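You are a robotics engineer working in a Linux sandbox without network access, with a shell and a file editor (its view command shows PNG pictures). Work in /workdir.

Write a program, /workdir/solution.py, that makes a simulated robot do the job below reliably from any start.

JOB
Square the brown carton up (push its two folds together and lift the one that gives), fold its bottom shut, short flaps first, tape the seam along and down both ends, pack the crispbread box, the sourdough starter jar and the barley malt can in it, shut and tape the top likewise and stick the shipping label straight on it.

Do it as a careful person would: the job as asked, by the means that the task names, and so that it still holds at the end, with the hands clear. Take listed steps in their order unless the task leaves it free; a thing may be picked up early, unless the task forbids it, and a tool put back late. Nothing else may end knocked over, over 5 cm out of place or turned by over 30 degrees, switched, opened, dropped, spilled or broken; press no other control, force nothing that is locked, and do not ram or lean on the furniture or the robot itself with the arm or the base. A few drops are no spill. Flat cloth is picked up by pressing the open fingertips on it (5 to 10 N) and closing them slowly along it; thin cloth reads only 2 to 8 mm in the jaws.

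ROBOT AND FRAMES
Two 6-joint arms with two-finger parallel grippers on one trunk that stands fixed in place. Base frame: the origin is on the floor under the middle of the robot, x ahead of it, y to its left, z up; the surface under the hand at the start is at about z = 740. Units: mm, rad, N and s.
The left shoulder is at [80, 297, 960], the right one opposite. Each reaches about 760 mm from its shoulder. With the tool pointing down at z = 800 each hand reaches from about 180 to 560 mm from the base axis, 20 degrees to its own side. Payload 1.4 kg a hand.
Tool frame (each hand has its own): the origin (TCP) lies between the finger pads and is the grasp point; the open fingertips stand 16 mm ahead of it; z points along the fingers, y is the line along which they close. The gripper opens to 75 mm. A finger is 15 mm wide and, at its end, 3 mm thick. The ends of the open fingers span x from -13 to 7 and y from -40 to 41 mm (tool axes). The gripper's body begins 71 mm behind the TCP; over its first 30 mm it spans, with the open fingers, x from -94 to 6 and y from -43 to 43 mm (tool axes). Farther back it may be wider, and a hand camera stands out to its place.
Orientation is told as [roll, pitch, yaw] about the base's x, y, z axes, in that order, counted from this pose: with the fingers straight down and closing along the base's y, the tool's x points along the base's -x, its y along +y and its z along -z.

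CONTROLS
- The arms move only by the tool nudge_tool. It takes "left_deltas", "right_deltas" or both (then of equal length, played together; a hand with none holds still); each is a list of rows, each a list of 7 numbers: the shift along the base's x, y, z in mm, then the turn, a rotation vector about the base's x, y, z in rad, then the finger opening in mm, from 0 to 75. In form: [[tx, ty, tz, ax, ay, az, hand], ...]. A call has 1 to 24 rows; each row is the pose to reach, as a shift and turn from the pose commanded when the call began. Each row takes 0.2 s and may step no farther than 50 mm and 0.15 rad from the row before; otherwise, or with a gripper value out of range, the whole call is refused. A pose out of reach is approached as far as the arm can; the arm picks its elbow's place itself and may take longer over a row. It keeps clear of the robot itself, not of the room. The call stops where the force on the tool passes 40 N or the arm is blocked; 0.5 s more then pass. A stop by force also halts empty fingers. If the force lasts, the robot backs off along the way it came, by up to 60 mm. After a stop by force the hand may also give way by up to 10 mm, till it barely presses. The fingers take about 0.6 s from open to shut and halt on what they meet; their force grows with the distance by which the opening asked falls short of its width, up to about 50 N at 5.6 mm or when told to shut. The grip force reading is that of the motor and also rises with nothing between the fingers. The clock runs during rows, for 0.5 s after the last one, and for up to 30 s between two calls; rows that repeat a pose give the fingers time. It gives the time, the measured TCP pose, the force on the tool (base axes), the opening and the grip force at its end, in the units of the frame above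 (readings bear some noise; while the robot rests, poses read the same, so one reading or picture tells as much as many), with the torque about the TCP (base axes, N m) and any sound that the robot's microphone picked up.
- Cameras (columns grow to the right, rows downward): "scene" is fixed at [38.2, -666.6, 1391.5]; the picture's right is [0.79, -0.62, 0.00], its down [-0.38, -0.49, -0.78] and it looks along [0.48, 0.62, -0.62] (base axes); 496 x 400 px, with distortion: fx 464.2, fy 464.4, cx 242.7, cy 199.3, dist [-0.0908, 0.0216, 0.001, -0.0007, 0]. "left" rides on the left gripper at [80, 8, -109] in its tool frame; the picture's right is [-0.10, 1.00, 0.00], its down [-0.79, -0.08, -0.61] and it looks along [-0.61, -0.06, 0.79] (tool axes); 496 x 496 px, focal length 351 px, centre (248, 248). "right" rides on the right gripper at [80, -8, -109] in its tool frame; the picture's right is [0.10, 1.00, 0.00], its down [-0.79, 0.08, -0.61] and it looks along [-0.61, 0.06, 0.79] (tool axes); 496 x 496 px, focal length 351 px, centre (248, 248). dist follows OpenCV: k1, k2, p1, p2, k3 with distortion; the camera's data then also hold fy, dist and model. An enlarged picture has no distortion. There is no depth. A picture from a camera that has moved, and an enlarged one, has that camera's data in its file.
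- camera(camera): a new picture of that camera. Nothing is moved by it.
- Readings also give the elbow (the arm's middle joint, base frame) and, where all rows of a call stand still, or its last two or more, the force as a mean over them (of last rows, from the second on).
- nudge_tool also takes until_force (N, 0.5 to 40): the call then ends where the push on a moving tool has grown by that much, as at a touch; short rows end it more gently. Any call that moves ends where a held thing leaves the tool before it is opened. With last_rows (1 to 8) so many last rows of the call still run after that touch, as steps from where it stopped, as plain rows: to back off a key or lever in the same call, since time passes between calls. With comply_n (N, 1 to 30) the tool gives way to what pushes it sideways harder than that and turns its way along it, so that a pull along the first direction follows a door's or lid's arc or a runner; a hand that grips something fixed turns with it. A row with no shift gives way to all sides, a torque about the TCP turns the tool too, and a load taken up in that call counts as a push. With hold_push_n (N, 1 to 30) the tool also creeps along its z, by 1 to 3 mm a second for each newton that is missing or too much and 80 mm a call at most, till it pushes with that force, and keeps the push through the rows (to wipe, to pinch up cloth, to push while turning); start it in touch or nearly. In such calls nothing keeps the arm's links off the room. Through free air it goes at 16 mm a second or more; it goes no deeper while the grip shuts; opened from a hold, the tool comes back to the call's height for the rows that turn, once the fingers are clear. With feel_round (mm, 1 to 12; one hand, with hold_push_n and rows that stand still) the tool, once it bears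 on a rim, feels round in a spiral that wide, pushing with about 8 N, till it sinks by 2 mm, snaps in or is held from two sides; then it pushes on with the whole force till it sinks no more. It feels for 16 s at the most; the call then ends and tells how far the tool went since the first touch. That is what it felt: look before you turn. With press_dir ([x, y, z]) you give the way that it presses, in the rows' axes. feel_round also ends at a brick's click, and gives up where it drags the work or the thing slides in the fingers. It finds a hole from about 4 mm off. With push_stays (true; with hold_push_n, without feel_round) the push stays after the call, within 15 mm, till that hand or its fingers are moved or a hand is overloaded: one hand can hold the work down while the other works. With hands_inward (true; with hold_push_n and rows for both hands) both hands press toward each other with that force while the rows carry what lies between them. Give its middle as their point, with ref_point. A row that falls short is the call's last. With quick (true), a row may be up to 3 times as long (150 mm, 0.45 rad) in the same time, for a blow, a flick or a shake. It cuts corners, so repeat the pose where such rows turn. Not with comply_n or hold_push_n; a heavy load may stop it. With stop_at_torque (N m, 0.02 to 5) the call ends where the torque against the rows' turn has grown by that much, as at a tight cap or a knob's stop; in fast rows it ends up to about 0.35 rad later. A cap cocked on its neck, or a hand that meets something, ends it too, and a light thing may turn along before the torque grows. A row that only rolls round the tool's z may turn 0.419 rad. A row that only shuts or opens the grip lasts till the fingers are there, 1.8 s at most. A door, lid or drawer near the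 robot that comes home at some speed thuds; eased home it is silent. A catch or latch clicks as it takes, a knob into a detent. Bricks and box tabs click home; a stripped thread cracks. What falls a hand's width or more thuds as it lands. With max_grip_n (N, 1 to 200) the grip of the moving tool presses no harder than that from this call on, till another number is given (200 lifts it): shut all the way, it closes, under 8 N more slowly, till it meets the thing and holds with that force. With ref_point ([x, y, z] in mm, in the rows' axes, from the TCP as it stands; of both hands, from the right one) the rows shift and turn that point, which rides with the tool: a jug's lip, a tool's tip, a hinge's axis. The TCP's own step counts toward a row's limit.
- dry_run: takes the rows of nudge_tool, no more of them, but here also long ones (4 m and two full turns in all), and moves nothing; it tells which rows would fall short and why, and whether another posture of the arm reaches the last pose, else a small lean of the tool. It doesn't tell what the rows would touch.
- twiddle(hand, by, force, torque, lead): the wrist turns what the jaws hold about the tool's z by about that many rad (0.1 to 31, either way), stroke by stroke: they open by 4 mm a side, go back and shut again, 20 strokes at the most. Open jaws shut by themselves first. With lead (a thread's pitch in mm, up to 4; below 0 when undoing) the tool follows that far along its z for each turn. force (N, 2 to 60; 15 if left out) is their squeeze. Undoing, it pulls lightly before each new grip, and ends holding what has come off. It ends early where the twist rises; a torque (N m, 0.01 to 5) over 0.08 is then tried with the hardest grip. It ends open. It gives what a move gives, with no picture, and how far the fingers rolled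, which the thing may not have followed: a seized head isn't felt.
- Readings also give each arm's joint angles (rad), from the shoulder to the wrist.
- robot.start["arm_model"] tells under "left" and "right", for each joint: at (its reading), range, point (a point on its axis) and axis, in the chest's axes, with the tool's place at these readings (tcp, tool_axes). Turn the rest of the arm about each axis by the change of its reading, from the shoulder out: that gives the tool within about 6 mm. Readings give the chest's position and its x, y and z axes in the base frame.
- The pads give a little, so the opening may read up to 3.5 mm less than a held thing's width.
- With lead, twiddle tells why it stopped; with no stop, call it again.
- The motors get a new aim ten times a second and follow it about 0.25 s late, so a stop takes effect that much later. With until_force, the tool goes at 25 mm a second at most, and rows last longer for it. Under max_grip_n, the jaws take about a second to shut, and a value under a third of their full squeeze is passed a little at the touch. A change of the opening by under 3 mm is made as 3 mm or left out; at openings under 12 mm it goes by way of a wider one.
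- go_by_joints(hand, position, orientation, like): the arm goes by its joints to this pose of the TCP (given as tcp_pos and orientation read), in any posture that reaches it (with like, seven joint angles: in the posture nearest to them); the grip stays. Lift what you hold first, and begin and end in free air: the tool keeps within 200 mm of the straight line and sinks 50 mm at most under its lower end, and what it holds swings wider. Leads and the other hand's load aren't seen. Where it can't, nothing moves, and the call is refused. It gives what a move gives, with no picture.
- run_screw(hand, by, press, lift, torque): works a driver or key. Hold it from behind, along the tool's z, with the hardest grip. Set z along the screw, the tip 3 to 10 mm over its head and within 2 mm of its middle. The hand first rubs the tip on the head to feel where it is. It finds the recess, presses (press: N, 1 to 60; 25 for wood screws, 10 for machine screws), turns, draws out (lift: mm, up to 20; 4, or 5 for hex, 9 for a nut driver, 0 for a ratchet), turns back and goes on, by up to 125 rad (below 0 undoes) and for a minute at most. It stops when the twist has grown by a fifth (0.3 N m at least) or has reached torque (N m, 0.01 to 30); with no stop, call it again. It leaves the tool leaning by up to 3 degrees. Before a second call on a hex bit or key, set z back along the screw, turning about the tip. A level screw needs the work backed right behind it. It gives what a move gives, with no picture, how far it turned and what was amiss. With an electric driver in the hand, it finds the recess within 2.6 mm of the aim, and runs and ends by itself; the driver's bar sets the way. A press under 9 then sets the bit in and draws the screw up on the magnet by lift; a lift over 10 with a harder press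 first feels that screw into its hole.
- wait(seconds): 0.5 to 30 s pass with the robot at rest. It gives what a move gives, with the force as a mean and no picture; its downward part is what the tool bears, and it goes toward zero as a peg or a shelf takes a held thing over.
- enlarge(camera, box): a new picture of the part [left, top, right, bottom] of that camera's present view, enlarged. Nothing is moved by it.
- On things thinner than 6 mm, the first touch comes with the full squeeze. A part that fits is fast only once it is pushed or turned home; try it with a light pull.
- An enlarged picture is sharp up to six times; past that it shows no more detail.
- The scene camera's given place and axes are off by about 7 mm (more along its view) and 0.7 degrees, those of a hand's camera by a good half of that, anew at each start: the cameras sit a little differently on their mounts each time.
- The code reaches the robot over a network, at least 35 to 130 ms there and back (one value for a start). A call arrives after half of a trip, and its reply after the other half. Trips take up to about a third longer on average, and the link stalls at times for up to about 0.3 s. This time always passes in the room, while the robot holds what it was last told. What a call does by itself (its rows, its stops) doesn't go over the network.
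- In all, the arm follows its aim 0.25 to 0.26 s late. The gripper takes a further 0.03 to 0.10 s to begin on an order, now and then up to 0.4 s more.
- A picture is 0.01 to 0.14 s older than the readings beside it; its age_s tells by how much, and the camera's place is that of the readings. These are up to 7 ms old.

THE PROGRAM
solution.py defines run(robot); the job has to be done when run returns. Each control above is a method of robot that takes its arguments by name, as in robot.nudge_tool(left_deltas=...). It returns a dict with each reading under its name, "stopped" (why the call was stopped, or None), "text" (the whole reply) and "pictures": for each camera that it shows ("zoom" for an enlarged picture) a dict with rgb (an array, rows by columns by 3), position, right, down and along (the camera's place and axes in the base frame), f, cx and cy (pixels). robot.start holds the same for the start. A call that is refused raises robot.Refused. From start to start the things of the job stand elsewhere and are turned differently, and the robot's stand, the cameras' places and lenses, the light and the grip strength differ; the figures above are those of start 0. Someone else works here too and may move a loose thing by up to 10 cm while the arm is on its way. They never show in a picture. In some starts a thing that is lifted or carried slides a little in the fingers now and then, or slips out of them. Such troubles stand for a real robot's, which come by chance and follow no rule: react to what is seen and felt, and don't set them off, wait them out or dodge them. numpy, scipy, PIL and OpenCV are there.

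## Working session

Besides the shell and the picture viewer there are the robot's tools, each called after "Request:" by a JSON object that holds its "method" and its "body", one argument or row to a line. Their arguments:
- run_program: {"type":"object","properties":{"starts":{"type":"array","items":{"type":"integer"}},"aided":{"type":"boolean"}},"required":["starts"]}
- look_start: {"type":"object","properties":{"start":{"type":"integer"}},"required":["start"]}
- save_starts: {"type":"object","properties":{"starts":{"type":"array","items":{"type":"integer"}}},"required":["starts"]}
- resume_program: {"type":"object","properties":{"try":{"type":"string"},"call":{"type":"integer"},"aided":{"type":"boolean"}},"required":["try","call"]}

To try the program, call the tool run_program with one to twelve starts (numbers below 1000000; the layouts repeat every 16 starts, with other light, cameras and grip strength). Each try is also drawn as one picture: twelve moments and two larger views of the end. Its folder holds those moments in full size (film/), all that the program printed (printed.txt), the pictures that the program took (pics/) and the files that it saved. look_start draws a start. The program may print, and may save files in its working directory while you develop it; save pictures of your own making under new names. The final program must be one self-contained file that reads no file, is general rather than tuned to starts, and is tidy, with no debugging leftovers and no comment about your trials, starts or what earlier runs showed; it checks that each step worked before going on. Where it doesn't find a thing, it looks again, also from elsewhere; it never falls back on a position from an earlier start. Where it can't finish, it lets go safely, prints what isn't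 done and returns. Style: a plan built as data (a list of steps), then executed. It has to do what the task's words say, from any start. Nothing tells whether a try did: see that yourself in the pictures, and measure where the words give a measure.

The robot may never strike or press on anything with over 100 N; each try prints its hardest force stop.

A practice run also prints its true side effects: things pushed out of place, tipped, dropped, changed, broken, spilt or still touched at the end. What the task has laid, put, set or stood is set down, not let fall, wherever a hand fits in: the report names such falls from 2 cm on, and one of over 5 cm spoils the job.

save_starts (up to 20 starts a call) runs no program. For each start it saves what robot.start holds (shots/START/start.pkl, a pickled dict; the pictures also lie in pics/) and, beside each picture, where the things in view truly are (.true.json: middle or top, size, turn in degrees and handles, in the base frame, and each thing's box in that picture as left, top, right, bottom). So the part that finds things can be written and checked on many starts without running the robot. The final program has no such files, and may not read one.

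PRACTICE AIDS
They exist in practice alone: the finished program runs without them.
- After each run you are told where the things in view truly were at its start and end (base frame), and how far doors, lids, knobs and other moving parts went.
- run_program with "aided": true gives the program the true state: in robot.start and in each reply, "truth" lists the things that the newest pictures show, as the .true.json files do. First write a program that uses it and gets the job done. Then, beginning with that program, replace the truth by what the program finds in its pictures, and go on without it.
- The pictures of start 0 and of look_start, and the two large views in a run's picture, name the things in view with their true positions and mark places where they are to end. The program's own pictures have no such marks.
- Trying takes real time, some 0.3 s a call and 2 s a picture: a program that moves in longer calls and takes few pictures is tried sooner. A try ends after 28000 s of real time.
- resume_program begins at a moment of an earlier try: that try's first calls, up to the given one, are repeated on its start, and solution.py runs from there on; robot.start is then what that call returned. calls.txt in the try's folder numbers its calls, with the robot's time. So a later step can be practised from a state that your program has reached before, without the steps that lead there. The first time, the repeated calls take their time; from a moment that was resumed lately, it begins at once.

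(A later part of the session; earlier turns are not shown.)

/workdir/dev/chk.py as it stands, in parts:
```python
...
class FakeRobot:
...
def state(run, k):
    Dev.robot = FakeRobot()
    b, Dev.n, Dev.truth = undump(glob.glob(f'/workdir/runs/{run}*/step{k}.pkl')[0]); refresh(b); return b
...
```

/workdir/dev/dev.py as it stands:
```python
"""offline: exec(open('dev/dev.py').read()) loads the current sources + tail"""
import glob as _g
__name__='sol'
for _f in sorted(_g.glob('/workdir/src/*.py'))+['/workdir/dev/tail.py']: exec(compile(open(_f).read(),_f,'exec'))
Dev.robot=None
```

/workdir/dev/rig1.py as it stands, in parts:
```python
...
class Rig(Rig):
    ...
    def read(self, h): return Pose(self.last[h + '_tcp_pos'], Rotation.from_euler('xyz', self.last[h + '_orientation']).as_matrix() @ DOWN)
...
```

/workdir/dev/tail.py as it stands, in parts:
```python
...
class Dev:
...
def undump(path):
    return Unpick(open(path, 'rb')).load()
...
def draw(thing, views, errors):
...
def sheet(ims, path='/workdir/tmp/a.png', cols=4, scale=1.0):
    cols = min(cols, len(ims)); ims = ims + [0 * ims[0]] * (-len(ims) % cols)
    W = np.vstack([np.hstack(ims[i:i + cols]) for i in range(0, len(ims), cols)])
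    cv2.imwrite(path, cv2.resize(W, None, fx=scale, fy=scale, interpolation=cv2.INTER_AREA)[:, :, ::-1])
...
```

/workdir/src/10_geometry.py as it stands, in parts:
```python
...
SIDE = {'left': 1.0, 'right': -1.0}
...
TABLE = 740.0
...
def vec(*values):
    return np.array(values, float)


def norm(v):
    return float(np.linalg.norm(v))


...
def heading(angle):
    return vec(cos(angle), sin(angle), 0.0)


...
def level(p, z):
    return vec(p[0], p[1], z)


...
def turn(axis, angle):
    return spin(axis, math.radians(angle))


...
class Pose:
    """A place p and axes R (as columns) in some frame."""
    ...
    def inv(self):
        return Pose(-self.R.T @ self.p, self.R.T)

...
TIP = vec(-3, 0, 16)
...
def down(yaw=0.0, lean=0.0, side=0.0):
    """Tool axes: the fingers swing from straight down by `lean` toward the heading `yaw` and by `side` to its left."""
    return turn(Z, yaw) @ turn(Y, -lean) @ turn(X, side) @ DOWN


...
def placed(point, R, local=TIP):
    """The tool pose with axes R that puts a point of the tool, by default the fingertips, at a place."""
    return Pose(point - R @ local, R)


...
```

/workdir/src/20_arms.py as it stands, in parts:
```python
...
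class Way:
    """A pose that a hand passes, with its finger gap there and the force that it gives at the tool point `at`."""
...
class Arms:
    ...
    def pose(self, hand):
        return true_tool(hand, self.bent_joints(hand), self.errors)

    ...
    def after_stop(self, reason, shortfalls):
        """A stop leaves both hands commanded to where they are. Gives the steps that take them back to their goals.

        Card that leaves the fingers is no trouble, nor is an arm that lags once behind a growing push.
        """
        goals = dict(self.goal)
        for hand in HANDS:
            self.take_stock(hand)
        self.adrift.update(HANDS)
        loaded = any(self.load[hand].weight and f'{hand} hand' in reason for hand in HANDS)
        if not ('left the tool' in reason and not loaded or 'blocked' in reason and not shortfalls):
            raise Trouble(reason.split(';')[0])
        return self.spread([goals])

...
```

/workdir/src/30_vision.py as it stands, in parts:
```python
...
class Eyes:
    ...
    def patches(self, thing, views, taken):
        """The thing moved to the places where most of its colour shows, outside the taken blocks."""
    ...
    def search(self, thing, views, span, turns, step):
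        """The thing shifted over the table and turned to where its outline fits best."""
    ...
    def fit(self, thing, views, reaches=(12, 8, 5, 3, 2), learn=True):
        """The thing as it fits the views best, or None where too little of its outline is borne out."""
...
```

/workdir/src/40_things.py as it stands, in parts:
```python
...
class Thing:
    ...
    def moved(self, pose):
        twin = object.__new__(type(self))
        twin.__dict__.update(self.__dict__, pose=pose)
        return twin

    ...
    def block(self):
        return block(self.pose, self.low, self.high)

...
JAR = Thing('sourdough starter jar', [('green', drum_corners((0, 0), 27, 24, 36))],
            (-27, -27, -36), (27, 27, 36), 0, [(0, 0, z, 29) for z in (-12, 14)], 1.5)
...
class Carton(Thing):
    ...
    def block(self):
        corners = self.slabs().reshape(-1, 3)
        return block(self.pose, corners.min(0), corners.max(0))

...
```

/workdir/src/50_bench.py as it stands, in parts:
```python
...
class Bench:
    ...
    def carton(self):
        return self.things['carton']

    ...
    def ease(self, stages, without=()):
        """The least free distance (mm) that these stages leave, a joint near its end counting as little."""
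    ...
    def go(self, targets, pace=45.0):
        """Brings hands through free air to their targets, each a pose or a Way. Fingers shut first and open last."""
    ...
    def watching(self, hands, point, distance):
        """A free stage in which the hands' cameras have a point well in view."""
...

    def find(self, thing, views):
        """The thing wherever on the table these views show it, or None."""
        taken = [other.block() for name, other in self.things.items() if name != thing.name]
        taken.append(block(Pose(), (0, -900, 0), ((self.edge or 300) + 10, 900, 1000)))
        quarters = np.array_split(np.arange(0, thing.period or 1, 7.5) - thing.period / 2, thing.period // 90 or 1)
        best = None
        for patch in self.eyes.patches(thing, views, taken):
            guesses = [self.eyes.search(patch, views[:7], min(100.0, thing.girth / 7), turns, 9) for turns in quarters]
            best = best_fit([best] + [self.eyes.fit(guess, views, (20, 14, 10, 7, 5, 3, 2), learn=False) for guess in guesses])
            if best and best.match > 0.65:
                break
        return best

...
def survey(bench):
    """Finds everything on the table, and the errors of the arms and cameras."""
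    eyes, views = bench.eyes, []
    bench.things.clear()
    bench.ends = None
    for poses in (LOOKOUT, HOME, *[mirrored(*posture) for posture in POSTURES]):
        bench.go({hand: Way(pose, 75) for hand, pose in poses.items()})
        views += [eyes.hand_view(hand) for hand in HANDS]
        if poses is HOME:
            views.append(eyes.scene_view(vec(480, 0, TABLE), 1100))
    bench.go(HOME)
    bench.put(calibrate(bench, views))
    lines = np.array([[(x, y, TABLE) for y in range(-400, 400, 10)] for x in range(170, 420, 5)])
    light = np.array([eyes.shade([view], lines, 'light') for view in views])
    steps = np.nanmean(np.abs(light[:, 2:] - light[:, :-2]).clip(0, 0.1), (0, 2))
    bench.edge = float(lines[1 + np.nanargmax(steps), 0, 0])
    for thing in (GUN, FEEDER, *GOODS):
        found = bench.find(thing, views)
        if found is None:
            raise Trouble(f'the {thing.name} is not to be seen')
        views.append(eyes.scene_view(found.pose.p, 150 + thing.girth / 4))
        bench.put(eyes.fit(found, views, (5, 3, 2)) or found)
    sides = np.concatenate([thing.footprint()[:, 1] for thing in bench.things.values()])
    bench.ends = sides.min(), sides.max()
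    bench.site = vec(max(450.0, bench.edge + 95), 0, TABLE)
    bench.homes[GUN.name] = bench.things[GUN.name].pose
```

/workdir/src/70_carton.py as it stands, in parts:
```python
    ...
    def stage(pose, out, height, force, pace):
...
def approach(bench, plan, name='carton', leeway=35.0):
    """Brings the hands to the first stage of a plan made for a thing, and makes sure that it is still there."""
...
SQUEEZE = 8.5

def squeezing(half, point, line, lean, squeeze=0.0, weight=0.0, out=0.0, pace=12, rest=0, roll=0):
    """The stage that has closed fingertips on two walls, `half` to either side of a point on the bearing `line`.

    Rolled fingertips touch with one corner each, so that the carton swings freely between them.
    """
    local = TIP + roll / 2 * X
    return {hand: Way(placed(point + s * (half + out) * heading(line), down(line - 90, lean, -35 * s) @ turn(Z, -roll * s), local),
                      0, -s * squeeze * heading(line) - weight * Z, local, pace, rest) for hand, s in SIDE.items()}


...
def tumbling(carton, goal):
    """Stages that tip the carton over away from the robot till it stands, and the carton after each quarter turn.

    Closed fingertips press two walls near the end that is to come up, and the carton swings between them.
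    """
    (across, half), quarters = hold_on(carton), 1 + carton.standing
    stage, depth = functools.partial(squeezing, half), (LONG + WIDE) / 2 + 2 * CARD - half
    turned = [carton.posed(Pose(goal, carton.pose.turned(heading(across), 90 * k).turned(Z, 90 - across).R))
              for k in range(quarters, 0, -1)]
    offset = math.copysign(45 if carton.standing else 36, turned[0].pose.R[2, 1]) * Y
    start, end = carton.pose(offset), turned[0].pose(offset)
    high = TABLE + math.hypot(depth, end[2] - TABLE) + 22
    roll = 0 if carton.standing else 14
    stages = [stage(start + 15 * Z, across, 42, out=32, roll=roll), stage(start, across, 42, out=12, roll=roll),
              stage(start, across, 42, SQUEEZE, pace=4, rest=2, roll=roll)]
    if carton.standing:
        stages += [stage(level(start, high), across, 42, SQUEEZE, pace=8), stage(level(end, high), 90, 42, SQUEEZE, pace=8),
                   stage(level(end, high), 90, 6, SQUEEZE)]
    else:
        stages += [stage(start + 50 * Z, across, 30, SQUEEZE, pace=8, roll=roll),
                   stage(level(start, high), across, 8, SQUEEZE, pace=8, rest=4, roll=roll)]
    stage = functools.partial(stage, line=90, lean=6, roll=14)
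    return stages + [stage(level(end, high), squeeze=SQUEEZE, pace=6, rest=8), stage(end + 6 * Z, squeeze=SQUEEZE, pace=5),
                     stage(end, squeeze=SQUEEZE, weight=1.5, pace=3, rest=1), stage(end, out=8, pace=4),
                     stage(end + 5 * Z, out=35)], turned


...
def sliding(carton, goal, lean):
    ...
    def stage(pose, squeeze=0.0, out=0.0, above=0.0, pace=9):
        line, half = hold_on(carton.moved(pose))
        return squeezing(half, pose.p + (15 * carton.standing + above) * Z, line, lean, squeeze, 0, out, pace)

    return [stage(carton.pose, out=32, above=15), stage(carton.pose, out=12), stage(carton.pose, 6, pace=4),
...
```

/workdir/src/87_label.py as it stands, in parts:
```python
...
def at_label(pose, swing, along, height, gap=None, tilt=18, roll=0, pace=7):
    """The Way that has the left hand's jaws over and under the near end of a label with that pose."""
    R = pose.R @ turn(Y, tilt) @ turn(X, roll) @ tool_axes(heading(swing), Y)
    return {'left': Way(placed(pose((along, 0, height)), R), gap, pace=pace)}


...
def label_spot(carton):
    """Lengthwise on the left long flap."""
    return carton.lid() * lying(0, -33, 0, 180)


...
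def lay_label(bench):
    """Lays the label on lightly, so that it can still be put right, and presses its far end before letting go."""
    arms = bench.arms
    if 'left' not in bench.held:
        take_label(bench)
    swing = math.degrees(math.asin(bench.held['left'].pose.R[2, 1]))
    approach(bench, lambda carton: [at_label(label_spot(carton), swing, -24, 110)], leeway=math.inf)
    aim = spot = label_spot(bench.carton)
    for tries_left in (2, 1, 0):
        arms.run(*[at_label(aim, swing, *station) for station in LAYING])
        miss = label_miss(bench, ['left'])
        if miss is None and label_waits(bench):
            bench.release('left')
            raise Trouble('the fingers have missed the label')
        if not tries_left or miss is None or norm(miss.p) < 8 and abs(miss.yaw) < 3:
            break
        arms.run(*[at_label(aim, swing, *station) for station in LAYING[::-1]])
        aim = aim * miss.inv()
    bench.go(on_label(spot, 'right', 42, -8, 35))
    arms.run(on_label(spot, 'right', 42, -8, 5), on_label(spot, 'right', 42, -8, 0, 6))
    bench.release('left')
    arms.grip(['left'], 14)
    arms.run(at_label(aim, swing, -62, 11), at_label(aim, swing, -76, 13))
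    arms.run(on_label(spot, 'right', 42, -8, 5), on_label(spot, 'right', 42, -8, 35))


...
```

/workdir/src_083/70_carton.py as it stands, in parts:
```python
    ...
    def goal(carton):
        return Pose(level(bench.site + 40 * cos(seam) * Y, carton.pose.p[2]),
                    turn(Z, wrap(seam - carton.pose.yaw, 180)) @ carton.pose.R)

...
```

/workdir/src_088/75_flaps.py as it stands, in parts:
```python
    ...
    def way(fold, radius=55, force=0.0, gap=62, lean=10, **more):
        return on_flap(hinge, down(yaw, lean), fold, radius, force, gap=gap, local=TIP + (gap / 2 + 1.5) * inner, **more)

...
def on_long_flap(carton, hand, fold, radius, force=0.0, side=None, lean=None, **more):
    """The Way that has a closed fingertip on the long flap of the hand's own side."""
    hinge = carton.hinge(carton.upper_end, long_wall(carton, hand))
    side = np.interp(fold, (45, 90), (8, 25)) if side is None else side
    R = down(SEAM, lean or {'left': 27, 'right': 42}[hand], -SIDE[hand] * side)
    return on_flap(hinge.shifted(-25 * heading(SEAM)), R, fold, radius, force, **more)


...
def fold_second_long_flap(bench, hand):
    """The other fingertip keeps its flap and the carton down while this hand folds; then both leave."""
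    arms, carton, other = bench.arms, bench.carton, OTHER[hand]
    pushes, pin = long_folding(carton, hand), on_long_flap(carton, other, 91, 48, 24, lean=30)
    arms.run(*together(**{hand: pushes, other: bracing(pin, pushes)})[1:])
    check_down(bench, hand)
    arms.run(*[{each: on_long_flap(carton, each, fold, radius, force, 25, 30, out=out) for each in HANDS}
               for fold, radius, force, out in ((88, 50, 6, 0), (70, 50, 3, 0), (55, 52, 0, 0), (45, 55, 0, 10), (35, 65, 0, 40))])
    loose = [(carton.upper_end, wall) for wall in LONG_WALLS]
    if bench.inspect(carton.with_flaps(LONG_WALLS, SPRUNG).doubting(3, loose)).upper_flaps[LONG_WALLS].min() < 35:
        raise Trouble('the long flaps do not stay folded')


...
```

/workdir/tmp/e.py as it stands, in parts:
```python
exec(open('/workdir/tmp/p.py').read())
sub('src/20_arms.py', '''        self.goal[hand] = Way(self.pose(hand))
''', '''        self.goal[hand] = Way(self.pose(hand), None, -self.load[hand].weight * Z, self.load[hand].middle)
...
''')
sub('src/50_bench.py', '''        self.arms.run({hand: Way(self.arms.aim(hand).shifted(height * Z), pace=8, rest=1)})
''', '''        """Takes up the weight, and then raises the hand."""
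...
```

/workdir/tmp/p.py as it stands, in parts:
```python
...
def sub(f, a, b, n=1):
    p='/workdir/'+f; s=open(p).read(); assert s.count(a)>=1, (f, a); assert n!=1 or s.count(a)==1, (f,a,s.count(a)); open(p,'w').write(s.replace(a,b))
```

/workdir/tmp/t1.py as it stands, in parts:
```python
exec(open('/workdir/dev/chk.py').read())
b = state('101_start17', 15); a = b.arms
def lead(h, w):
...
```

```bash
cd /workdir; sed -n '1,/== step 1 /p' runs/101_start16/log.txt | cut -c1-200; cat src/30_vision.py
```

```text
== step 0 after call 0 clock 0.0 real 0 find the things
[27] find sourdough starter jar None
TROUBLE 0 Trouble('the sourdough starter jar is not to be seen') survey:1447
[27]  true [516.5 75.1 746.3] ex[   5 -100    0] ey[100   5   0] yaw -87.1 fold 2 
Could not find the things: the sourdough starter jar is not to be seen.
== recover after call 27
[28]  l tip=[235.5 321.7 946.9] e=[-1.0 0.2 -1.2] eR=[-0.1 0.3 0.2] F=[-3.4 -1.0 -1.5] gap=75.0
[29]  l tip=[239.1 322.0 986.7] e=[2.3 0.5 -1.4] eR=[-0.0 -0.2 0.5] F=[-3.2 -0.4 -3.6] gap=75.0
[30]  r tip=[239.2 -324.0 949.7] e=[-0.4 0.3 -0.2] eR=[-0.0 0.1 -0.5] F=[3.1 -0.1 0.6] gap=75.0
[31]  r tip=[237.5 -324.3 1009.2] e=[2.2 0.1 -0.5] eR=[-0.0 -0.5 -0.6] F=[-1.5 1.9 -2.7] gap=75.0
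   recovered; held {} packed set()
== step 0 after call 31 clock 48.9 real 76 find the things
[57] find crispbread box m=0.56
   least room step 0 0.07 l J4
edge 255.0 ends [-458.2 437.6]
   carton [515.1 76.3 746.1] yaw -87.4 fold 2 flaps [[0, 0, 0, 0], [0, 0, 0, 0]] | err [-1.4 1.2 -0.1] 0.2deg fold 2  m=0.98
   tape gun [565.7 -292.3 769.0] yaw 9.8 | err [1.7 0.7 0.0] yaw 10.0 tilt 0 m=0.75
   label feeder [592.2 367.4 815.0] yaw -11.5 | err [-1.8 0.4 0.0] yaw -102.0 tilt 0 m=0.81
   crispbread box [312.1 205.8 773.0] yaw -85.0 | err [-1.9 0.8 0.0] yaw -85.0 tilt 0 m=0.61
   sourdough starter jar [310.0 -243.6 776.0] yaw 0.0 | err [-2.0 1.4 0.0] yaw -141.0 tilt 0 m=0.70
   barley malt can [451.6 -432.2 775.0] yaw -0.0 | err [0.6 -0.2 0.0] yaw -88.0 tilt 0 m=0.75
== step 1 after call 60 clock 80.1 real 147 clear a place for the carton


# ---------------------------------------------------------------- pictures

FINGER = np.vstack([box_corners((-12, -2, 15), (7, 6, 19)), box_corners((-30, -2, -56), (8, 25, -50)),
                    box_corners((-82, -2, -71), (8, 30, -66))])


def band(inner, outer):
    """A filter that takes the mean between two radii, on a grid of 10 mm."""
    radius = np.hypot(*np.mgrid[-110:111:10, -110:111:10])
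    inside = (inner <= radius) & (radius < outer)
    return inside / inside.sum()


RING = band(45, 68) - 0.7 * band(0, 30) - 0.4 * band(85, 110)


def ramp(values, none, full):
    return np.clip((values - none) / (full - none), 0, 1)


def sample(image, uv, outside=0.0):
    """Values of a picture at places (..., 2)."""
    flat = (uv.reshape(-1, 2) - 0.5).astype(np.float32)
    flat = np.pad(flat, ((0, 256 - len(flat) % 256), (0, 0))).reshape(-1, 256, 2)
    values = cv2.remap(image, flat, None, cv2.INTER_LINEAR, borderValue=outside)
    return values.reshape(-1, *image.shape[2:])[:uv.size // 2].reshape(uv.shape[:-1] + image.shape[2:])


class View:
    """A picture, with the state of the arms when it was taken."""

    def __init__(self, arms, camera, picture, whites):
        self.camera = camera
        self.rgb = cv2.GaussianBlur(np.asarray(picture['rgb'], np.float32), (0, 0), 0.7) + 4
        self.size = vec(*self.rgb.shape[1::-1])
        self.focal, self.centre = picture['f'], vec(picture['cx'], picture['cy'])
        left, _, right = np.linalg.svd(np.column_stack([picture[k] for k in ('right', 'down', 'along')]))
        self.told = Pose(picture['position'], left @ right)
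        self.joints = {hand: arms.bent_joints(hand) for hand in HANDS}
        self.gaps = {hand: arms.opening(hand) for hand in HANDS}
        self.shake = np.zeros(6) + 1e-6
        if camera in HANDS:
            self.told = arms.reading(camera).inv() * self.told
            self.shake = vec(0.7, 0.7, 0.7, 0.002, 0.002, 0.002) * (1 + norm(arms.goal[camera].force) / 3)
        self.whites, self.maps, self.brightness = whites, {}, None
        self.add_white(self.eye(arms.errors))

    def add_white(self, eye):
        """The table's colour, where enough of it shows, goes to this camera's list."""
        spots = np.array([(x, y, TABLE) for x in range(330, 640, 8) for y in range(-420, 420, 8)])
        colours = sample(self.rgb, self.pixels(eye, spots)[0], math.nan)
        colours = colours[np.isfinite(colours[:, 0]) & (colours[:, 1] > 70)]
        if len(colours) > 150:
            blue = colours[:, 2]
            white = np.median(colours[(blue >= np.percentile(blue, 65)) & (blue <= np.percentile(blue, 90))], 0)
            if white[0] < 1.55 * white[2]:
                self.whites.setdefault(self.camera, []).append(white)
                self.brightness = white[1]

    def eye(self, errors):
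        """The camera's true pose."""
        own = errors[ERROR_SLOT[self.camera]]
        if self.camera == 'scene':
            return displaced(self.told, own)
        return true_tool(self.camera, self.joints[self.camera], errors) * displaced(self.told, own[12:])

    def eye_by_errors(self, errors):
        """How the camera shifts and turns with each unknown error."""
        change = np.zeros((6, len(errors)))
        if self.camera == 'scene':
            change[:, ERROR_SLOT['scene']] = np.eye(6)
        else:
            q = self.joints[self.camera] + errors[ERROR_SLOT[self.camera]][:6]
            place, by_foot = footing(self.camera, errors).inv()(self.eye(errors).p), np.eye(6)
            by_foot[:3, 3:] = -skew(place - FOOT[self.camera])
            change[:, ERROR_SLOT[self.camera]] = np.hstack(
                [jacobian(self.camera, q, place), by_foot, np.kron(np.eye(2), tool_at(self.camera, q).R)])
        return change

    def pixels(self, eye, points):
        seen = eye.inv()(points)
        return self.centre + self.focal * seen[..., :2] / np.maximum(seen[..., 2:], 1.0), seen[..., 2]

    def colour(self, kind):
        """For each pixel, how much it looks like that kind of surface (0 to 1)."""
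        if not self.maps:
            white = np.median(self.whites.get(self.camera, [vec(205, 192, 174)]), 0)
            white = white * (self.brightness or white[1]) / white[1]
            red, green, blue = np.moveaxis(np.log(self.rgb / white).astype(np.float32), 2, 0)
            u, v, light = red - green, green - blue, np.exp(green)
            warm, off = (0.48 * u + 0.875 * v) / 0.33, np.abs(0.875 * u - 0.48 * v)
            plain = ramp(np.hypot(u, v), 0.24, 0.14)
            self.maps = {
                'card': ramp(warm, 0.15, 0.9) * ramp(off, 0.25, 0.15) * ramp(light, 0.08, 0.16),
                'orange': ramp(warm, 0.7, 1.9) * ramp(off, 0.4, 0.25),
                'red': ramp(u - 0.5 * v, 0.12, 0.65),
                'green': ramp(-u, 0.06, 0.33) * ramp(v, -0.08, 0.0),
                'blue': ramp(-v - 0.3 * u, 0.12, 0.4),
                'dark': plain * ramp(light, 0.7, 0.45),
                'pale': ramp(light, 0.45, 0.85) * ramp(np.hypot(u, v), 0.26, 0.12),
                'light': light}
        return self.maps[kind]

    def hidden(self, errors, depth, screens=()):
        """1 where the robot or a screen (the corners of a convex part) may stand in front of something at that depth."""
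        eye, mask = self.eye(errors), np.zeros(self.rgb.shape[:2], np.float32)
        for corners in screens:
            uv, far = self.pixels(eye, corners)
            if far.min() > 20 and far.mean() < depth:
                cv2.fillConvexPoly(mask, cv2.convexHull(uv.astype(np.int32)), 1.0)
        for hand in HANDS:
            if hand == self.camera:
                mask[int(0.73 * len(mask)):] = 1
                for side in (1, -1):
                    finger = (FINGER + self.gaps[hand] / 2 * Y) * (1, side, 1)
                    uv = self.pixels(eye, true_tool(hand, self.joints[hand], errors)(finger))[0]
                    cv2.fillConvexPoly(mask, cv2.convexHull(uv.astype(np.int32)), 1.0)
            else:
                q = self.joints[hand] + errors[ERROR_SLOT[hand]][:6]
                middles, radii = arm_balls(hand, q, hand_balls(hand, self.gaps[hand]))
                for uv, far, radius in zip(*self.pixels(eye, footing(hand, errors)(middles)), radii):
                    if radius < far < depth + 100:
                        cv2.circle(mask, tuple(int(k) for k in uv), int(self.focal * (radius + 3) / far), 1.0, -1)
        return mask


class Outline:
    """Spots along the outline of convex parts in a view: each lies on the edge between two corners.

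    A 'blank' part only hides the outline of others; a 'pale' one is drawn on top of them.
    """

    def __init__(self, view, eye, parts, spacing):
        corners = np.vstack([corners for _, corners in parts])
        uv, depth = view.pixels(eye, corners)
        cover = np.zeros(view.rgb.shape[:2], np.float32)
        spots, first = [np.zeros((0, 6))], 0
        for number, (kind, own) in enumerate(parts):
            index, first = np.arange(first, first + len(own)), first + len(own)
            if (depth[index].max() if kind == 'blank' else depth[index].min()) < 20:
                continue
            ring = index[cv2.convexHull(uv[index].astype(np.float32), returnPoints=False)[:, 0]]
            cv2.fillConvexPoly(cover, np.round(16 * (uv[ring] - 0.5)).astype(np.int32), 1.0, shift=4)
            if kind == 'blank':
                continue
            sides = uv[np.roll(ring, -1)] - uv[ring]
            lengths = np.linalg.norm(sides, axis=1) + 1e-9
            along = np.arange(spacing / 2, lengths.sum(), spacing)
            side = np.searchsorted(np.cumsum(lengths), along)
            share = 1 - (np.cumsum(lengths)[side] - along) / lengths[side]
            outward = sides[side, ::-1] * (1, -1) / lengths[side, None]
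            spots.append(np.column_stack([ring[side], np.roll(ring, -1)[side], share, outward, 0 * side + number]))
        spots = np.vstack(spots)
        start, end, share = spots[:, 0].astype(int), spots[:, 1].astype(int), spots[:, 2]
        self.uv = uv[start] + share[:, None] * (uv[end] - uv[start])
        kinds = np.array([kind for kind, _ in parts])[spots[:, 5].astype(int)]
        covered = np.maximum(*(sample(cover, self.uv + k * spots[:, 3:5]) for k in (2.0, 4.0)))
        keep = (covered < 0.3) | (kinds == 'pale')
        share = share * depth[start] / (share * depth[start] + (1 - share) * depth[end])
        self.start, self.end, self.share, self.uv = start[keep], end[keep], share[keep, None], self.uv[keep]
        self.outward, self.kinds, self.depth = spots[keep, 3:5], kinds[keep], float(np.mean(depth))

    def points(self, corners):
        return corners[self.start] + self.share * (corners[self.end] - corners[self.start])

    def measure(self, view, hidden, reach):
        """Where the colour ends along each spot's normal: the pixel, whether it was found, whether it could be."""
        width = max(6, int(reach))
        offsets = np.arange(-2 * math.ceil(reach) - width, 2 * math.ceil(reach) + width + 1) / 2
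        places = self.uv[:, None] + offsets[:, None] * self.outward[:, None]
        profile = np.zeros(places.shape[:2])
        for kind in set(self.kinds):
            profile[self.kinds == kind] = sample(view.colour(kind), places[self.kinds == kind])
        sums = [np.cumsum(values, 1) for values in (profile, sample(hidden, places, 1.0))]
        inner, outer = sums[0][:, width:-width] - sums[0][:, :-2 * width], sums[0][:, 2 * width:] - sums[0][:, width:-width]
        blind = sums[1][:, 2 * width:] - sums[1][:, :-2 * width] > 0.5
        middles = offsets[width:-width] + 0.25
        step = (inner - outer) / width
        best = np.argmax(np.where(blind, -1, step) - 0.15 * np.abs(middles) / reach, 1)
        rows, at = np.arange(len(best)), np.clip(best, 1, len(middles) - 2)
        before, here, after = (step[rows, at + k] for k in (-1, 0, 1))
        found = (here > 0.4) & ~blind[rows, at] & (at == best)
        fine = np.clip(0.25 * (after - before) / np.maximum(2 * here - before - after, 1e-3), -0.5, 0.5)
        return self.uv + (middles[at] + fine)[:, None] * self.outward, found, ~blind[:, len(middles) // 2] | found


class Eyes:
    """Finds things by their outlines, and learns the arms' and cameras' errors while it does."""

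    def __init__(self, arms, things):
        self.arms, self.things = arms, things
        self.scene = {k: v for k, v in arms.robot.start['pictures']['scene'].items() if k != 'rgb'}
        self.frame = arms.robot.start['pictures']['scene']['rgb'].shape[1::-1]
        self.whites = {}

    def hand_view(self, hand):
        return View(self.arms, hand, self.arms.call('camera', camera=hand)['pictures'][hand], self.whites)

    def scene_view(self, point, width):
        """The scene camera's view of a patch that wide round a point."""
        seen = [np.dot(point - vec(*self.scene['position']), self.scene[k]) for k in ('right', 'down', 'along')]
        size = np.minimum(self.scene['f'] * width / seen[2], self.frame)
        middle = vec(self.scene['cx'], self.scene['cy']) + self.scene['f'] * vec(*seen[:2]) / seen[2]
        corner = np.clip(middle - size / 2, 0, self.frame - size)
        reply = self.arms.call('enlarge', camera='scene', box=[int(k) for k in (*corner, *(corner + size))])
        return View(self.arms, 'scene', reply['pictures']['zoom'], self.whites)

    def screens(self, thing):
        """The parts of other things that are high enough to hide some of this one."""
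        lowest = min(corners[:, 2].min() for _, corners in thing.parts())
        return [corners for other in self.things.values() if other.name != thing.name
                for _, corners in other.parts() if corners[:, 2].max() > lowest + 15]

    def patches(self, thing, views, taken):
        """The thing moved to the places where most of its colour shows, outside the taken blocks."""
        (kind, corners), framing = thing.parts()[0], 'pale' in dict(thing.parts())
        height = corners[:, 2].max() if framing else corners[:, 2].mean()
        grid = np.array([[(x, y, height) for y in range(-620, 621, 10)] for x in range(220, 860, 10)])
        shade = np.nan_to_num(self.shade(views, grid, kind))
        for other in taken:
            shade *= off_block(grid[..., None, :], 0, *other) > 10
        shade = cv2.filter2D(shade, -1, RING) if framing else cv2.GaussianBlur(shade, (0, 0), min(6.0, thing.girth / 120))
        for _ in range(4):
            place = grid[np.unravel_index(np.argmax(shade), shade.shape)]
            shade[np.linalg.norm(grid - place, axis=-1) < 90] = -1
            yield thing.moved(Pose(level(place, thing.pose.p[2]), thing.pose.R))

    def search(self, thing, views, span, turns, step):
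        """The thing shifted over the table and turned to where its outline fits best."""
        ticks = np.arange(-span, span + 1, step)
        shifts = np.array([(x, y, 0.0) for x in ticks for y in ticks])
        scores = np.zeros((len(turns), len(shifts)))
        for view in views:
            eye, soft = view.eye(self.arms.errors), {}
            depth = float(view.pixels(eye, thing.pose.p)[1])
            if depth < 60:
                continue
            width = max(2.0, 0.8 * step * view.focal / depth)
            shown = 1 - view.hidden(self.arms.errors, depth, self.screens(thing))
            for row, angle in zip(scores, turns):
                parts = thing.moved(thing.pose.turned(Z, angle)).parts()
                outline = Outline(view, eye, parts, max(width, thing.girth / 70 * view.focal / depth))
                uv = view.pixels(eye, shifts[:, None] + outline.points(np.vstack([c for _, c in parts])))[0]
                for kind in set(outline.kinds):
                    if kind not in soft:
                        soft[kind] = cv2.GaussianBlur((view.colour(kind) - 0.5) * shown, (0, 0), width / 2)
                    own = outline.kinds == kind
                    inner, outer = (sample(soft[kind], uv[:, own] + k * width * outline.outward[own]) for k in (-1, 1))
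                    row += np.minimum(inner, -outer).clip(-0.15, None).sum(1) / len(own)
        angle, shift = np.unravel_index(np.argmax(scores), scores.shape)
        return thing.moved(thing.pose.turned(Z, turns[angle]).shifted(shifts[shift]))

    def fit(self, thing, views, reaches=(12, 8, 5, 3, 2), learn=True):
        """The thing as it fits the views best, or None where too little of its outline is borne out."""
        own, known = len(thing.spread), len(self.arms.errors)
        x = np.zeros(own + known + 6 * len(views))
        prior = np.diag(np.concatenate([thing.spread, np.ones(known)] + [view.shake for view in views]) ** -2.0)
        prior[own:own + known, own:own + known] = np.linalg.inv(self.arms.doubt)
        hidden = {}

        def corners_at(values):
            return np.vstack([corners for _, corners in thing.varied(values).parts()])

        for reach in reaches:
            errors, corners = self.arms.errors + x[own:own + known], corners_at(x[:own])
            parts = thing.varied(x[:own]).parts()
            by_own = np.stack([(corners_at(x[:own] + 0.01 * e) - corners) / 0.01 for e in np.eye(own)], -1)
            sights, could = [], 0
            for number, view in enumerate(views):
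                slot = slice(own + known + 6 * number, own + known + 6 * number + 6)
                eye = view.eye(errors)
                eye = Pose(eye.p + x[slot][:3], from_rotvec(x[slot][3:]) @ eye.R)
                outline = Outline(view, eye, parts, 5.0)
                if not len(outline.uv) or outline.depth < 60:
                    continue
                if number not in hidden:
                    hidden[number] = view.hidden(errors, outline.depth, self.screens(thing))
                scale = view.focal / outline.depth
                pixels, found, visible = outline.measure(view, hidden[number], max(2.0, reach * scale))
                points = outline.points(corners)
                uv, depth = view.pixels(eye, points)
                slant = np.sum((uv - view.centre) * outline.outward, 1) / view.focal
                pull = np.column_stack([outline.outward, -slant]) @ eye.R.T * (view.focal / depth[:, None])
                by_eye = np.hstack([-pull, np.cross(pull, points - eye.p)])
                rows = np.zeros((len(uv), len(x)))
                moves = by_own[outline.start] + outline.share[..., None] * (by_own[outline.end] - by_own[outline.start])
                rows[:, :own] = np.einsum('nk,nkp->np', pull, moves)
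                rows[:, own:own + known], rows[:, slot] = by_eye @ view.eye_by_errors(errors), by_eye
                noise = max(0.7, 0.6 * scale, reach * scale / 4)
                sights.append(np.column_stack([rows, np.sum((pixels - uv) * outline.outward, 1)])[found] / noise)
                could += visible.sum()
            sights = np.vstack(sights + [np.zeros((0, len(x) + 1))])
            rows, misses, change = sights[:, :-1], sights[:, -1], np.zeros(len(x))
            for softness in (9, 4, 2, 1.5, 1.5):
                weights = 0.15 / (1 + (misses - rows @ change) ** 2 / softness)
                knowledge = prior + rows.T @ (weights[:, None] * rows)
                change = np.linalg.solve(knowledge, rows.T @ (weights * misses) - prior @ x)
            x += change
        borne_out = np.sum(np.abs(misses - rows @ change) < 2.5)
        doubt = np.linalg.inv(knowledge)
        fitted = thing.varied(x[:own])
        fitted.match, fitted.doubt = borne_out / max(could, 1), np.sqrt(np.diag(doubt)[:own])
        if borne_out < 20 or fitted.match < thing.least_match:
            return None
        if learn:
            self.arms.errors = self.arms.errors + x[own:own + known]
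            self.arms.doubt = doubt[own:own + known, own:own + known] + np.diag((0.01 * ERROR_SIZE) ** 2)
        return fitted

    def shade(self, views, points, kind):
        """How much each point looks like that kind of surface, as a mean over the views that show it."""
        total, count = np.zeros(points.shape[:-1]), np.zeros(points.shape[:-1])
        for view in views:
            eye = view.eye(self.arms.errors)
            uv, depth = view.pixels(eye, points)
            shown = (depth > 60) & (sample(view.hidden(self.arms.errors, depth.mean()), uv, 1.0) < 0.5)
            total, count = total + shown * sample(view.colour(kind), uv), count + shown
        return np.where(count > 0, total / np.maximum(count, 1), math.nan)
```

```bash
cd /workdir; cat > tmp/t2.py <<'E'
exec(open('/workdir/dev/chk.py').read())
Dev.robot = FakeRobot()
b, thing, views = undump('/workdir/runs/101_start16/find027_jar.pkl'); print(b.edge, len(views), [t for t in b.things])
taken = [other.block() for name, other in b.things.items() if name != thing.name]
taken.append(block(Pose(), (0, -900, 0), ((b.edge or 300) + 10, 900, 1000)))
ims=[]
for p in b.eyes.patches(thing, views, taken):
    g = b.eyes.search(p, views[:7], min(100.0, thing.girth / 7), [0], 9); thing.least_match=0.0; g.least_match=0
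    f = b.eyes.fit(g, views, (20, 14, 10, 7, 5, 3, 2), learn=False)
    print(p.pose.p, g.pose.p, f and (f.pose.p, f.match))
t = thing.moved(Pose((312,-245,776))); t.least_match=0
f = b.eyes.fit(t, views, (5,3,2), learn=False); print(f.pose.p, f.match)
sheet(draw(t, [v for v in views if v.camera!='left'][:8], b.arms.errors), scale=0.7)
E
rm -f tmp/a.png; python3 tmp/t2.py; cat src/40_things.py | sed -n 1,110p
```

```text
255.0 18 ['carton', 'tape gun', 'label feeder', 'crispbread box']
[ 310. -250.  776.] [ 315.1 -244.9  776. ] (array([ 312.4, -243. ,  776. ]), np.float64(0.6451612903225806))
[560. 220. 776.] [583.1 189.1 776. ] None
[ 400. -240.  776.] [ 369.1 -216.9  776. ] None
[ 220. -250.  776.] [ 243.1 -226.9  776. ] None


# ---------------------------------------------------------------- the things

class Thing:
    """A rigid thing on the table: coloured convex parts and the box that bounds it, in its own axes."""

    least_match = 0.45
    plane = np.eye(3)

    def __init__(self, name, shapes, low, high, period, balls=(), weight=0.0, handle=None, squeeze=20):
        self.name, self.shapes, self.low, self.high = name, shapes, vec(*low), vec(*high)
        self.period, self.round_one = period, period == 0
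        self.balls, self.weight, self.squeeze, self.kind = np.array(balls, float), weight, squeeze, self
        self.grip_y, self.width = handle or (0.0, 2 * self.high[1])
        self.girth = 2 * float(np.sum(self.high[:2] - self.low[:2]))
        self.spread = vec(30, 30, 0.01 if self.round_one else 15)
        self.pose = Pose((0, 0, TABLE - self.low[2]))

    def moved(self, pose):
        twin = object.__new__(type(self))
        twin.__dict__.update(self.__dict__, pose=pose)
        return twin

    def varied(self, values):
        return self.moved(self.pose.turned(self.plane[:, 2], values[2]).shifted(self.plane[:, :2] @ values[:2]))

    def toppled(self):
        """The thing fallen over about its y."""
        twin = self.moved(Pose(level(self.pose.p, TABLE + self.high[0]), turn(Y, 90)))
        twin.period, twin.spread = 360, vec(30, 30, 15)
        return twin

    @property
    def upright(self):
        return self.pose.R[2, 2] > 0.9

    def between(self, tool):
        """The thing, given in tool axes, as it may lie between the jaws of a tool with that pose."""
        twin = self.moved(tool * self.pose)
        twin.plane, twin.spread, twin.least_match = tool.R[:, [2, 0, 1]], vec(12, 12, 8), 0.25
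        return twin

    def parts(self):
        return [(kind, self.pose(corners)) for kind, corners in self.shapes]

    def block(self):
        return block(self.pose, self.low, self.high)

    def blocks(self):
        return [self.block()]

    def footprint(self):
        """Points round the box that bounds it, just above the table."""
        pose, half = self.block()
        corners = pose(CORNERS * half)
        return np.array([level(a + share * (b - a), TABLE + 5) for a, b in itertools.combinations(corners, 2)
                         for share in (0, 0.25, 0.5, 0.75, 1)])


JAR = Thing('sourdough starter jar', [('green', drum_corners((0, 0), 27, 24, 36))],
            (-27, -27, -36), (27, 27, 36), 0, [(0, 0, z, 29) for z in (-12, 14)], 1.5)
CAN = Thing('barley malt can', [('red', drum_corners((0, 0), 26, -33, 33)), ('blank', drum_corners((0, 0), 28, 33, 41))],
            (-26, -26, -35), (26, 26, 35), 0, [(0, 0, z, 28) for z in (-12, 14)], 1.5)
CRISPBREAD, FLAT_CRISPBREAD = (
    Thing('crispbread box', [('blue', box_corners(-half, half))], -half, half, 180,
          [(x, (half[1] - 24) * side, (half[2] - 21) * side, 28) for x in (-33, 0, 33) for side in (-1, 1)], 1.0)
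    for half in (vec(55, 24, 33), vec(55, 33, 24)))
GOODS = (CRISPBREAD, JAR, CAN)

# The tape gun's axes: x toward its nose, y toward its blade, z up as it lies.
HANDLE_Y, ROLLER = -18.3, vec(140, -49, 0)
GUN = Thing('tape gun', [('red', box_corners((-153, HANDLE_Y - 10, -16), (-27, HANDLE_Y + 10, 16))),
                         ('orange', drum_corners((36, 10), 52.5, -24, 24)),
                         ('orange', prism_corners([(83, 33), (84, 34), (131, -57), (130, -58)], -24, 24)),
                         ('orange', drum_corners(ROLLER[:2], 12.5, -24, 24)),
                         ('blank', prism_corners([(-41, 21), (-41, -33), (128, -52), (140, -28), (-10, 23)], -29, -25))],
            (-153, -62, -29), (153, 63, 29), 360,
            [(x, HANDLE_Y, 0, 19) for x in range(-137, -20, 28)] + [(36, 10, 0, 57), (95, -25, 0, 30), (132, -40, 0, 27)],
            4.4, (HANDLE_Y, 20.0), FULL_GRIP)

# How a thing may lie after it has slipped from the fingers.
RESTINGS = {GUN.name: [GUN], JAR.name: [JAR, JAR.toppled()], CAN.name: [CAN, CAN.toppled()],
            CRISPBREAD.name: [CRISPBREAD, FLAT_CRISPBREAD, CRISPBREAD.toppled()]}

# The feeder's x points from the label's free end, which is toward the robot, to its far end; the label's middle is its origin.
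FEEDER = Thing('label feeder', [('dark', box_corners((-22, -59, -75), (84, 59, -1))),
                                ('pale', box_corners((-26, -38, -0.1), (57, 38, 0))),
                                ('blank', box_corners((-60, -42, -3), (-22, 42, 1)))], (-57, -60, -75), (85, 60, 1), 180)

LONG, WIDE, CARD, FLAP = 220.0, 150.0, 3.5, 75.0
LONG_WALL, SHORT_WALL = 50.7, 47.0
BOTTOM, TOP = 0, 1
LONG_WALLS, SHORT_WALLS = [0, 2], [1, 3]
# Where flaps come to rest: when they have been folded down, and when they have been pressed right back.
SPRUNG, CREASED = 52.0, 92.0


class Carton(Thing):
    """Axes: x along the long walls, y from the bottom to the top. Walls 0 and 2 are long, 1 and 3 short.

    `fold` is the angle between the walls, `flaps[end, wall]` how far each flap is folded in.
    """

    def __init__(self):
        self.name, self.girth, self.period, self.round_one = 'carton', 1100.0, 360, False
        self.pose, self.fold, self.flaps = Pose(), 2.0, np.zeros((2, 4))
        self.loose, self.spread = [], vec(30, 30, 10, 0.01)

    def posed(self, pose=None, fold=None):Traceback (most recent call last):
  File "/workdir/tmp/t2.py", line 12, in <module>
    f = b.eyes.fit(t, views, (5,3,2), learn=False); print(f.pose.p, f.match)
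                                                          ^^^^^^
AttributeError: 'NoneType' object has no attribute 'pose'
```

View /workdir/tmp/a.png

```text
The path /workdir/tmp/a.png does not exist. Please provide a valid path.
```

```bash
cd /workdir; sed -i 's/^f = b.eyes.fit(t, views, (5,3,2).*$//' tmp/t2.py; rm -f tmp/a.png; python3 tmp/t2.py >/dev/null; ls tmp/a.png
```

```text
tmp/a.png
```

View /workdir/tmp/a.png

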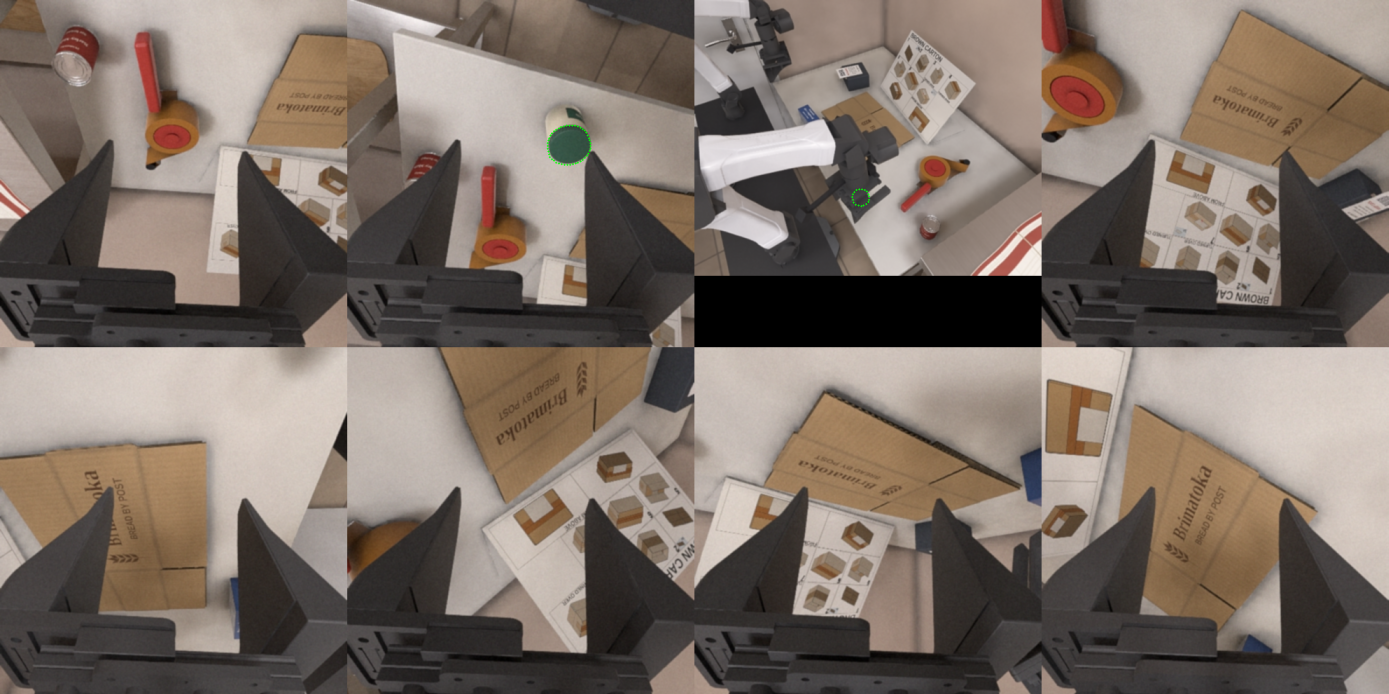

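```bash
cd /workdir; cp -r src src_101; cat tmp/p.py | head; cat > tmp/e1.py <<'E'
exec(open('/workdir/tmp/p.py').read())
# 1 skew
sub('src/70_carton.py', '''def squeezing(half, point, line, lean, squeeze=0.0, weight=0.0, out=0.0, pace=12, rest=0, roll=0):
    """The stage that has closed fingertips on two walls, `half` to either side of a point on the bearing `line`.

    Rolled fingertips touch with one corner each, so that the carton swings freely between them.
    """
    local = TIP + roll / 2 * X
    return {hand: Way(placed(point + s * (half + out) * heading(line), down(line - 90, lean, -35 * s) @ turn(Z, -roll * s), local),
                      0, -s * squeeze * heading(line) - weight * Z, local, pace, rest) for hand, s in SIDE.items()}
''', '''def squeezing(half, point, line, lean, squeeze=0.0, weight=0.0, out=0.0, pace=12, rest=0, roll=0, slant=0.0):
    """The stage that has closed fingertips on two walls, `half` to either side of a point on the bearing `line`.

    Rolled fingertips touch with one corner each, so that the carton swings freely between them.
    """
    local, reach = TIP + roll / 2 * X, (half + out) * heading(line) + slant * Z
    return {hand: Way(placed(point + s * reach, down(line - 90, lean, -35 * s) @ turn(Z, -roll * s), local),
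                      0, -s * squeeze * heading(line) - weight * Z, local, pace, rest) for hand, s in SIDE.items()}


def against_folding(carton):
    """How much higher the left fingertip takes a lying carton, so that the squeeze works against its folding flat."""
    return 0.0 if carton.standing else math.copysign(4, carton.pose.R[1, 0] * carton.pose.R[2, 2])
''')
sub('src/70_carton.py', '''    roll = 0 if carton.standing else 14
    stages = [stage(start + 15 * Z, across, 42, out=32, roll=roll), stage(start, across, 42, out=12, roll=roll),
              stage(start, across, 42, SQUEEZE, pace=4, rest=2, roll=roll)]
''', '''    hold = dict(roll=0 if carton.standing else 14, slant=against_folding(carton))
    stages = [stage(start + 15 * Z, across, 42, out=32, **hold), stage(start, across, 42, out=12, **hold),
              stage(start, across, 42, SQUEEZE, pace=4, rest=2, **hold)]
''')
sub('src/70_carton.py', '''        stages += [stage(start + 50 * Z, across, 30, SQUEEZE, pace=8, roll=roll),
                   stage(level(start, high), across, 8, SQUEEZE, pace=8, rest=4, roll=roll)]
''', '''        stages += [stage(start + 50 * Z, across, 30, SQUEEZE, pace=8, **hold),
                   stage(level(start, high), across, 8, SQUEEZE, pace=8, rest=4, roll=14)]
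''')
sub('src/70_carton.py', '''line, lean, squeeze, 0, out, pace)
''', '''line, lean, squeeze, 0, out, pace, slant=against_folding(carton))
''')
# 2 pin
sub('src/75_flaps.py', "on_long_flap(carton, other, 91, 48, 24, lean=30)", "on_long_flap(carton, other, 91, 48, 21, lean=30)")
sub('src/20_arms.py', '''        Card that leaves the fingers is no trouble, nor is an arm that lags once behind a growing push.
''', '''        Card that leaves the fingers is no trouble, nor is an arm that lags once, or lags behind a push that is meant.
''')
sub('src/20_arms.py', '''        if not ('left the tool' in reason and not loaded or 'blocked' in reason and not shortfalls):
''', '''        pushing = any(norm(way.force) > 10 and f'{hand} hand' in reason for hand, way in goals.items())
        if not ('left the tool' in reason and not loaded or 'blocked' in reason and shortfalls < 1 + 2 * pushing):
''')
# 3 label
sub('src/87_label.py', '''    approach(bench, lambda carton: [at_label(label_spot(carton), swing, -24, 110)], leeway=math.inf)
''', '''    bench.go(at_label(label_spot(bench.carton), swing, -24, 110))
    watch = bench.watching(['right'], bench.carton.pose.p, 330)
    approach(bench, lambda carton: [{**at_label(label_spot(carton), swing, -24, 110), **watch}], leeway=math.inf)
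''')
# 4 survey
sub('src/30_vision.py', "if borne_out < 20 or", "if borne_out < min(20, thing.girth / 18) or")
sub('src/50_bench.py', '''    def find(self, thing, views):
        """The thing wherever on the table these views show it, or None."""
        taken = [other.block() for name, other in self.things.items() if name != thing.name]
        taken.append(block(Pose(), (0, -900, 0), ((self.edge or 300) + 10, 900, 1000)))
        quarters''', '''    def patches(self, thing, views):
        taken = [other.block() for name, other in self.things.items() if name != thing.name]
        return self.eyes.patches(thing, views, taken + [block(Pose(), (0, -900, 0), (self.edge + 10, 900, 1000))])

    def find(self, thing, views):
        """The thing wherever on the table these views show it, or None."""
        quarters''')
sub('src/50_bench.py', "for patch in self.eyes.patches(thing, views, taken):", "for patch in self.patches(thing, views):")
sub('src/50_bench.py', '''        found = bench.find(thing, views)
        if found is None:
            raise''', '''        found = bench.find(thing, views)
        for patch in list(bench.patches(thing, views))[:2]:
            if found is None:
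                hand = 'left' if patch.pose.p[1] > 0 else 'right'
                bench.go(bench.watching([hand], patch.pose.p, 300))
                found = bench.find(thing, bench.views(patch, [hand]) + views)
        if found is None:
            raise''')
E
python3 tmp/e1.py; cat > tmp/t3.py <<'E'
exec(open('/workdir/dev/chk.py').read())
b = state('101_start17', 4); c = b.carton; print(c.pose.R.round(2), against_folding(c))
st = tumbling(c, vec(455,0,TABLE))[0]
for s in st[:6]: print({h: c.pose.inv()(w.pose(w.at)).round(1).tolist() for h, w in s.items()})
b = state('101_start16', '20_1'); 
hover = at_label(label_spot(b.carton), 0, -24, 110); b.arms.goal['left'] = hover['left']; b.arms.sent['left'] = hover['left'].pose
w = b.watching(['right'], b.carton.pose.p, 330); print(w['right'].pose.p, b.ease([{**hover, **w}]), b.ease([w]))
b, thing, views = undump('/workdir/runs/101_start16/find027_jar.pkl'); print(b.find(JAR, views).pose.p)
for p in ((312,-245,776),(451,-432,775),(312,205,773),(592,367,815),(565,-292,769)):
    h = 'left' if p[1] > 0 else 'right'; w = b.watching([h], vec(*p), 300); print(p, w[h].pose.p, b.ease([w]))
E
dev/build; python3 tmp/t3.py
```

```text
import re
def sub(f, a, b, n=1):
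    p='/workdir/'+f; s=open(p).read(); assert s.count(a)>=1, (f, a); assert n!=1 or s.count(a)==1, (f,a,s.count(a)); open(p,'w').write(s.replace(a,b))
2712 lines
[[ 0.  1.  0.]
 [-1.  0.  0.]
 [ 0.  0.  1.]] -4.0
{'left': [-145.5, -36.0, 11.0], 'right': [145.5, -36.0, 19.0]}
{'left': [-125.5, -36.0, -4.0], 'right': [125.5, -36.0, 4.0]}
{'left': [-113.5, -36.0, -4.0], 'right': [113.5, -36.0, 4.0]}
{'left': [-113.5, -36.0, 46.0], 'right': [113.5, -36.0, 54.0]}
{'left': [-113.5, -36.0, 123.3], 'right': [113.5, -36.0, 123.3]}
{'left': [-26.7, 5.5, 123.3], 'right': [200.2, 3.6, 123.3]}
[436.7 -61.  970.2] -30.43896503356288 -30.43896503356288
[ 312.4 -243.   776. ]
(312, -245, 776) [ 262.9 -308.6  930.7] 60.0
(451, -432, 775) [ 409.2 -363.4  929.7] 55.01357691619384
(312, 205, 773) [272.6 275.1 927.7] 46.61095215627722
(592, 367, 815) [486.8 353.8 953.4] 34.62844503472394
(565, -292, 769) [ 489.9 -320.7  923.7] 47.17260363419098
```

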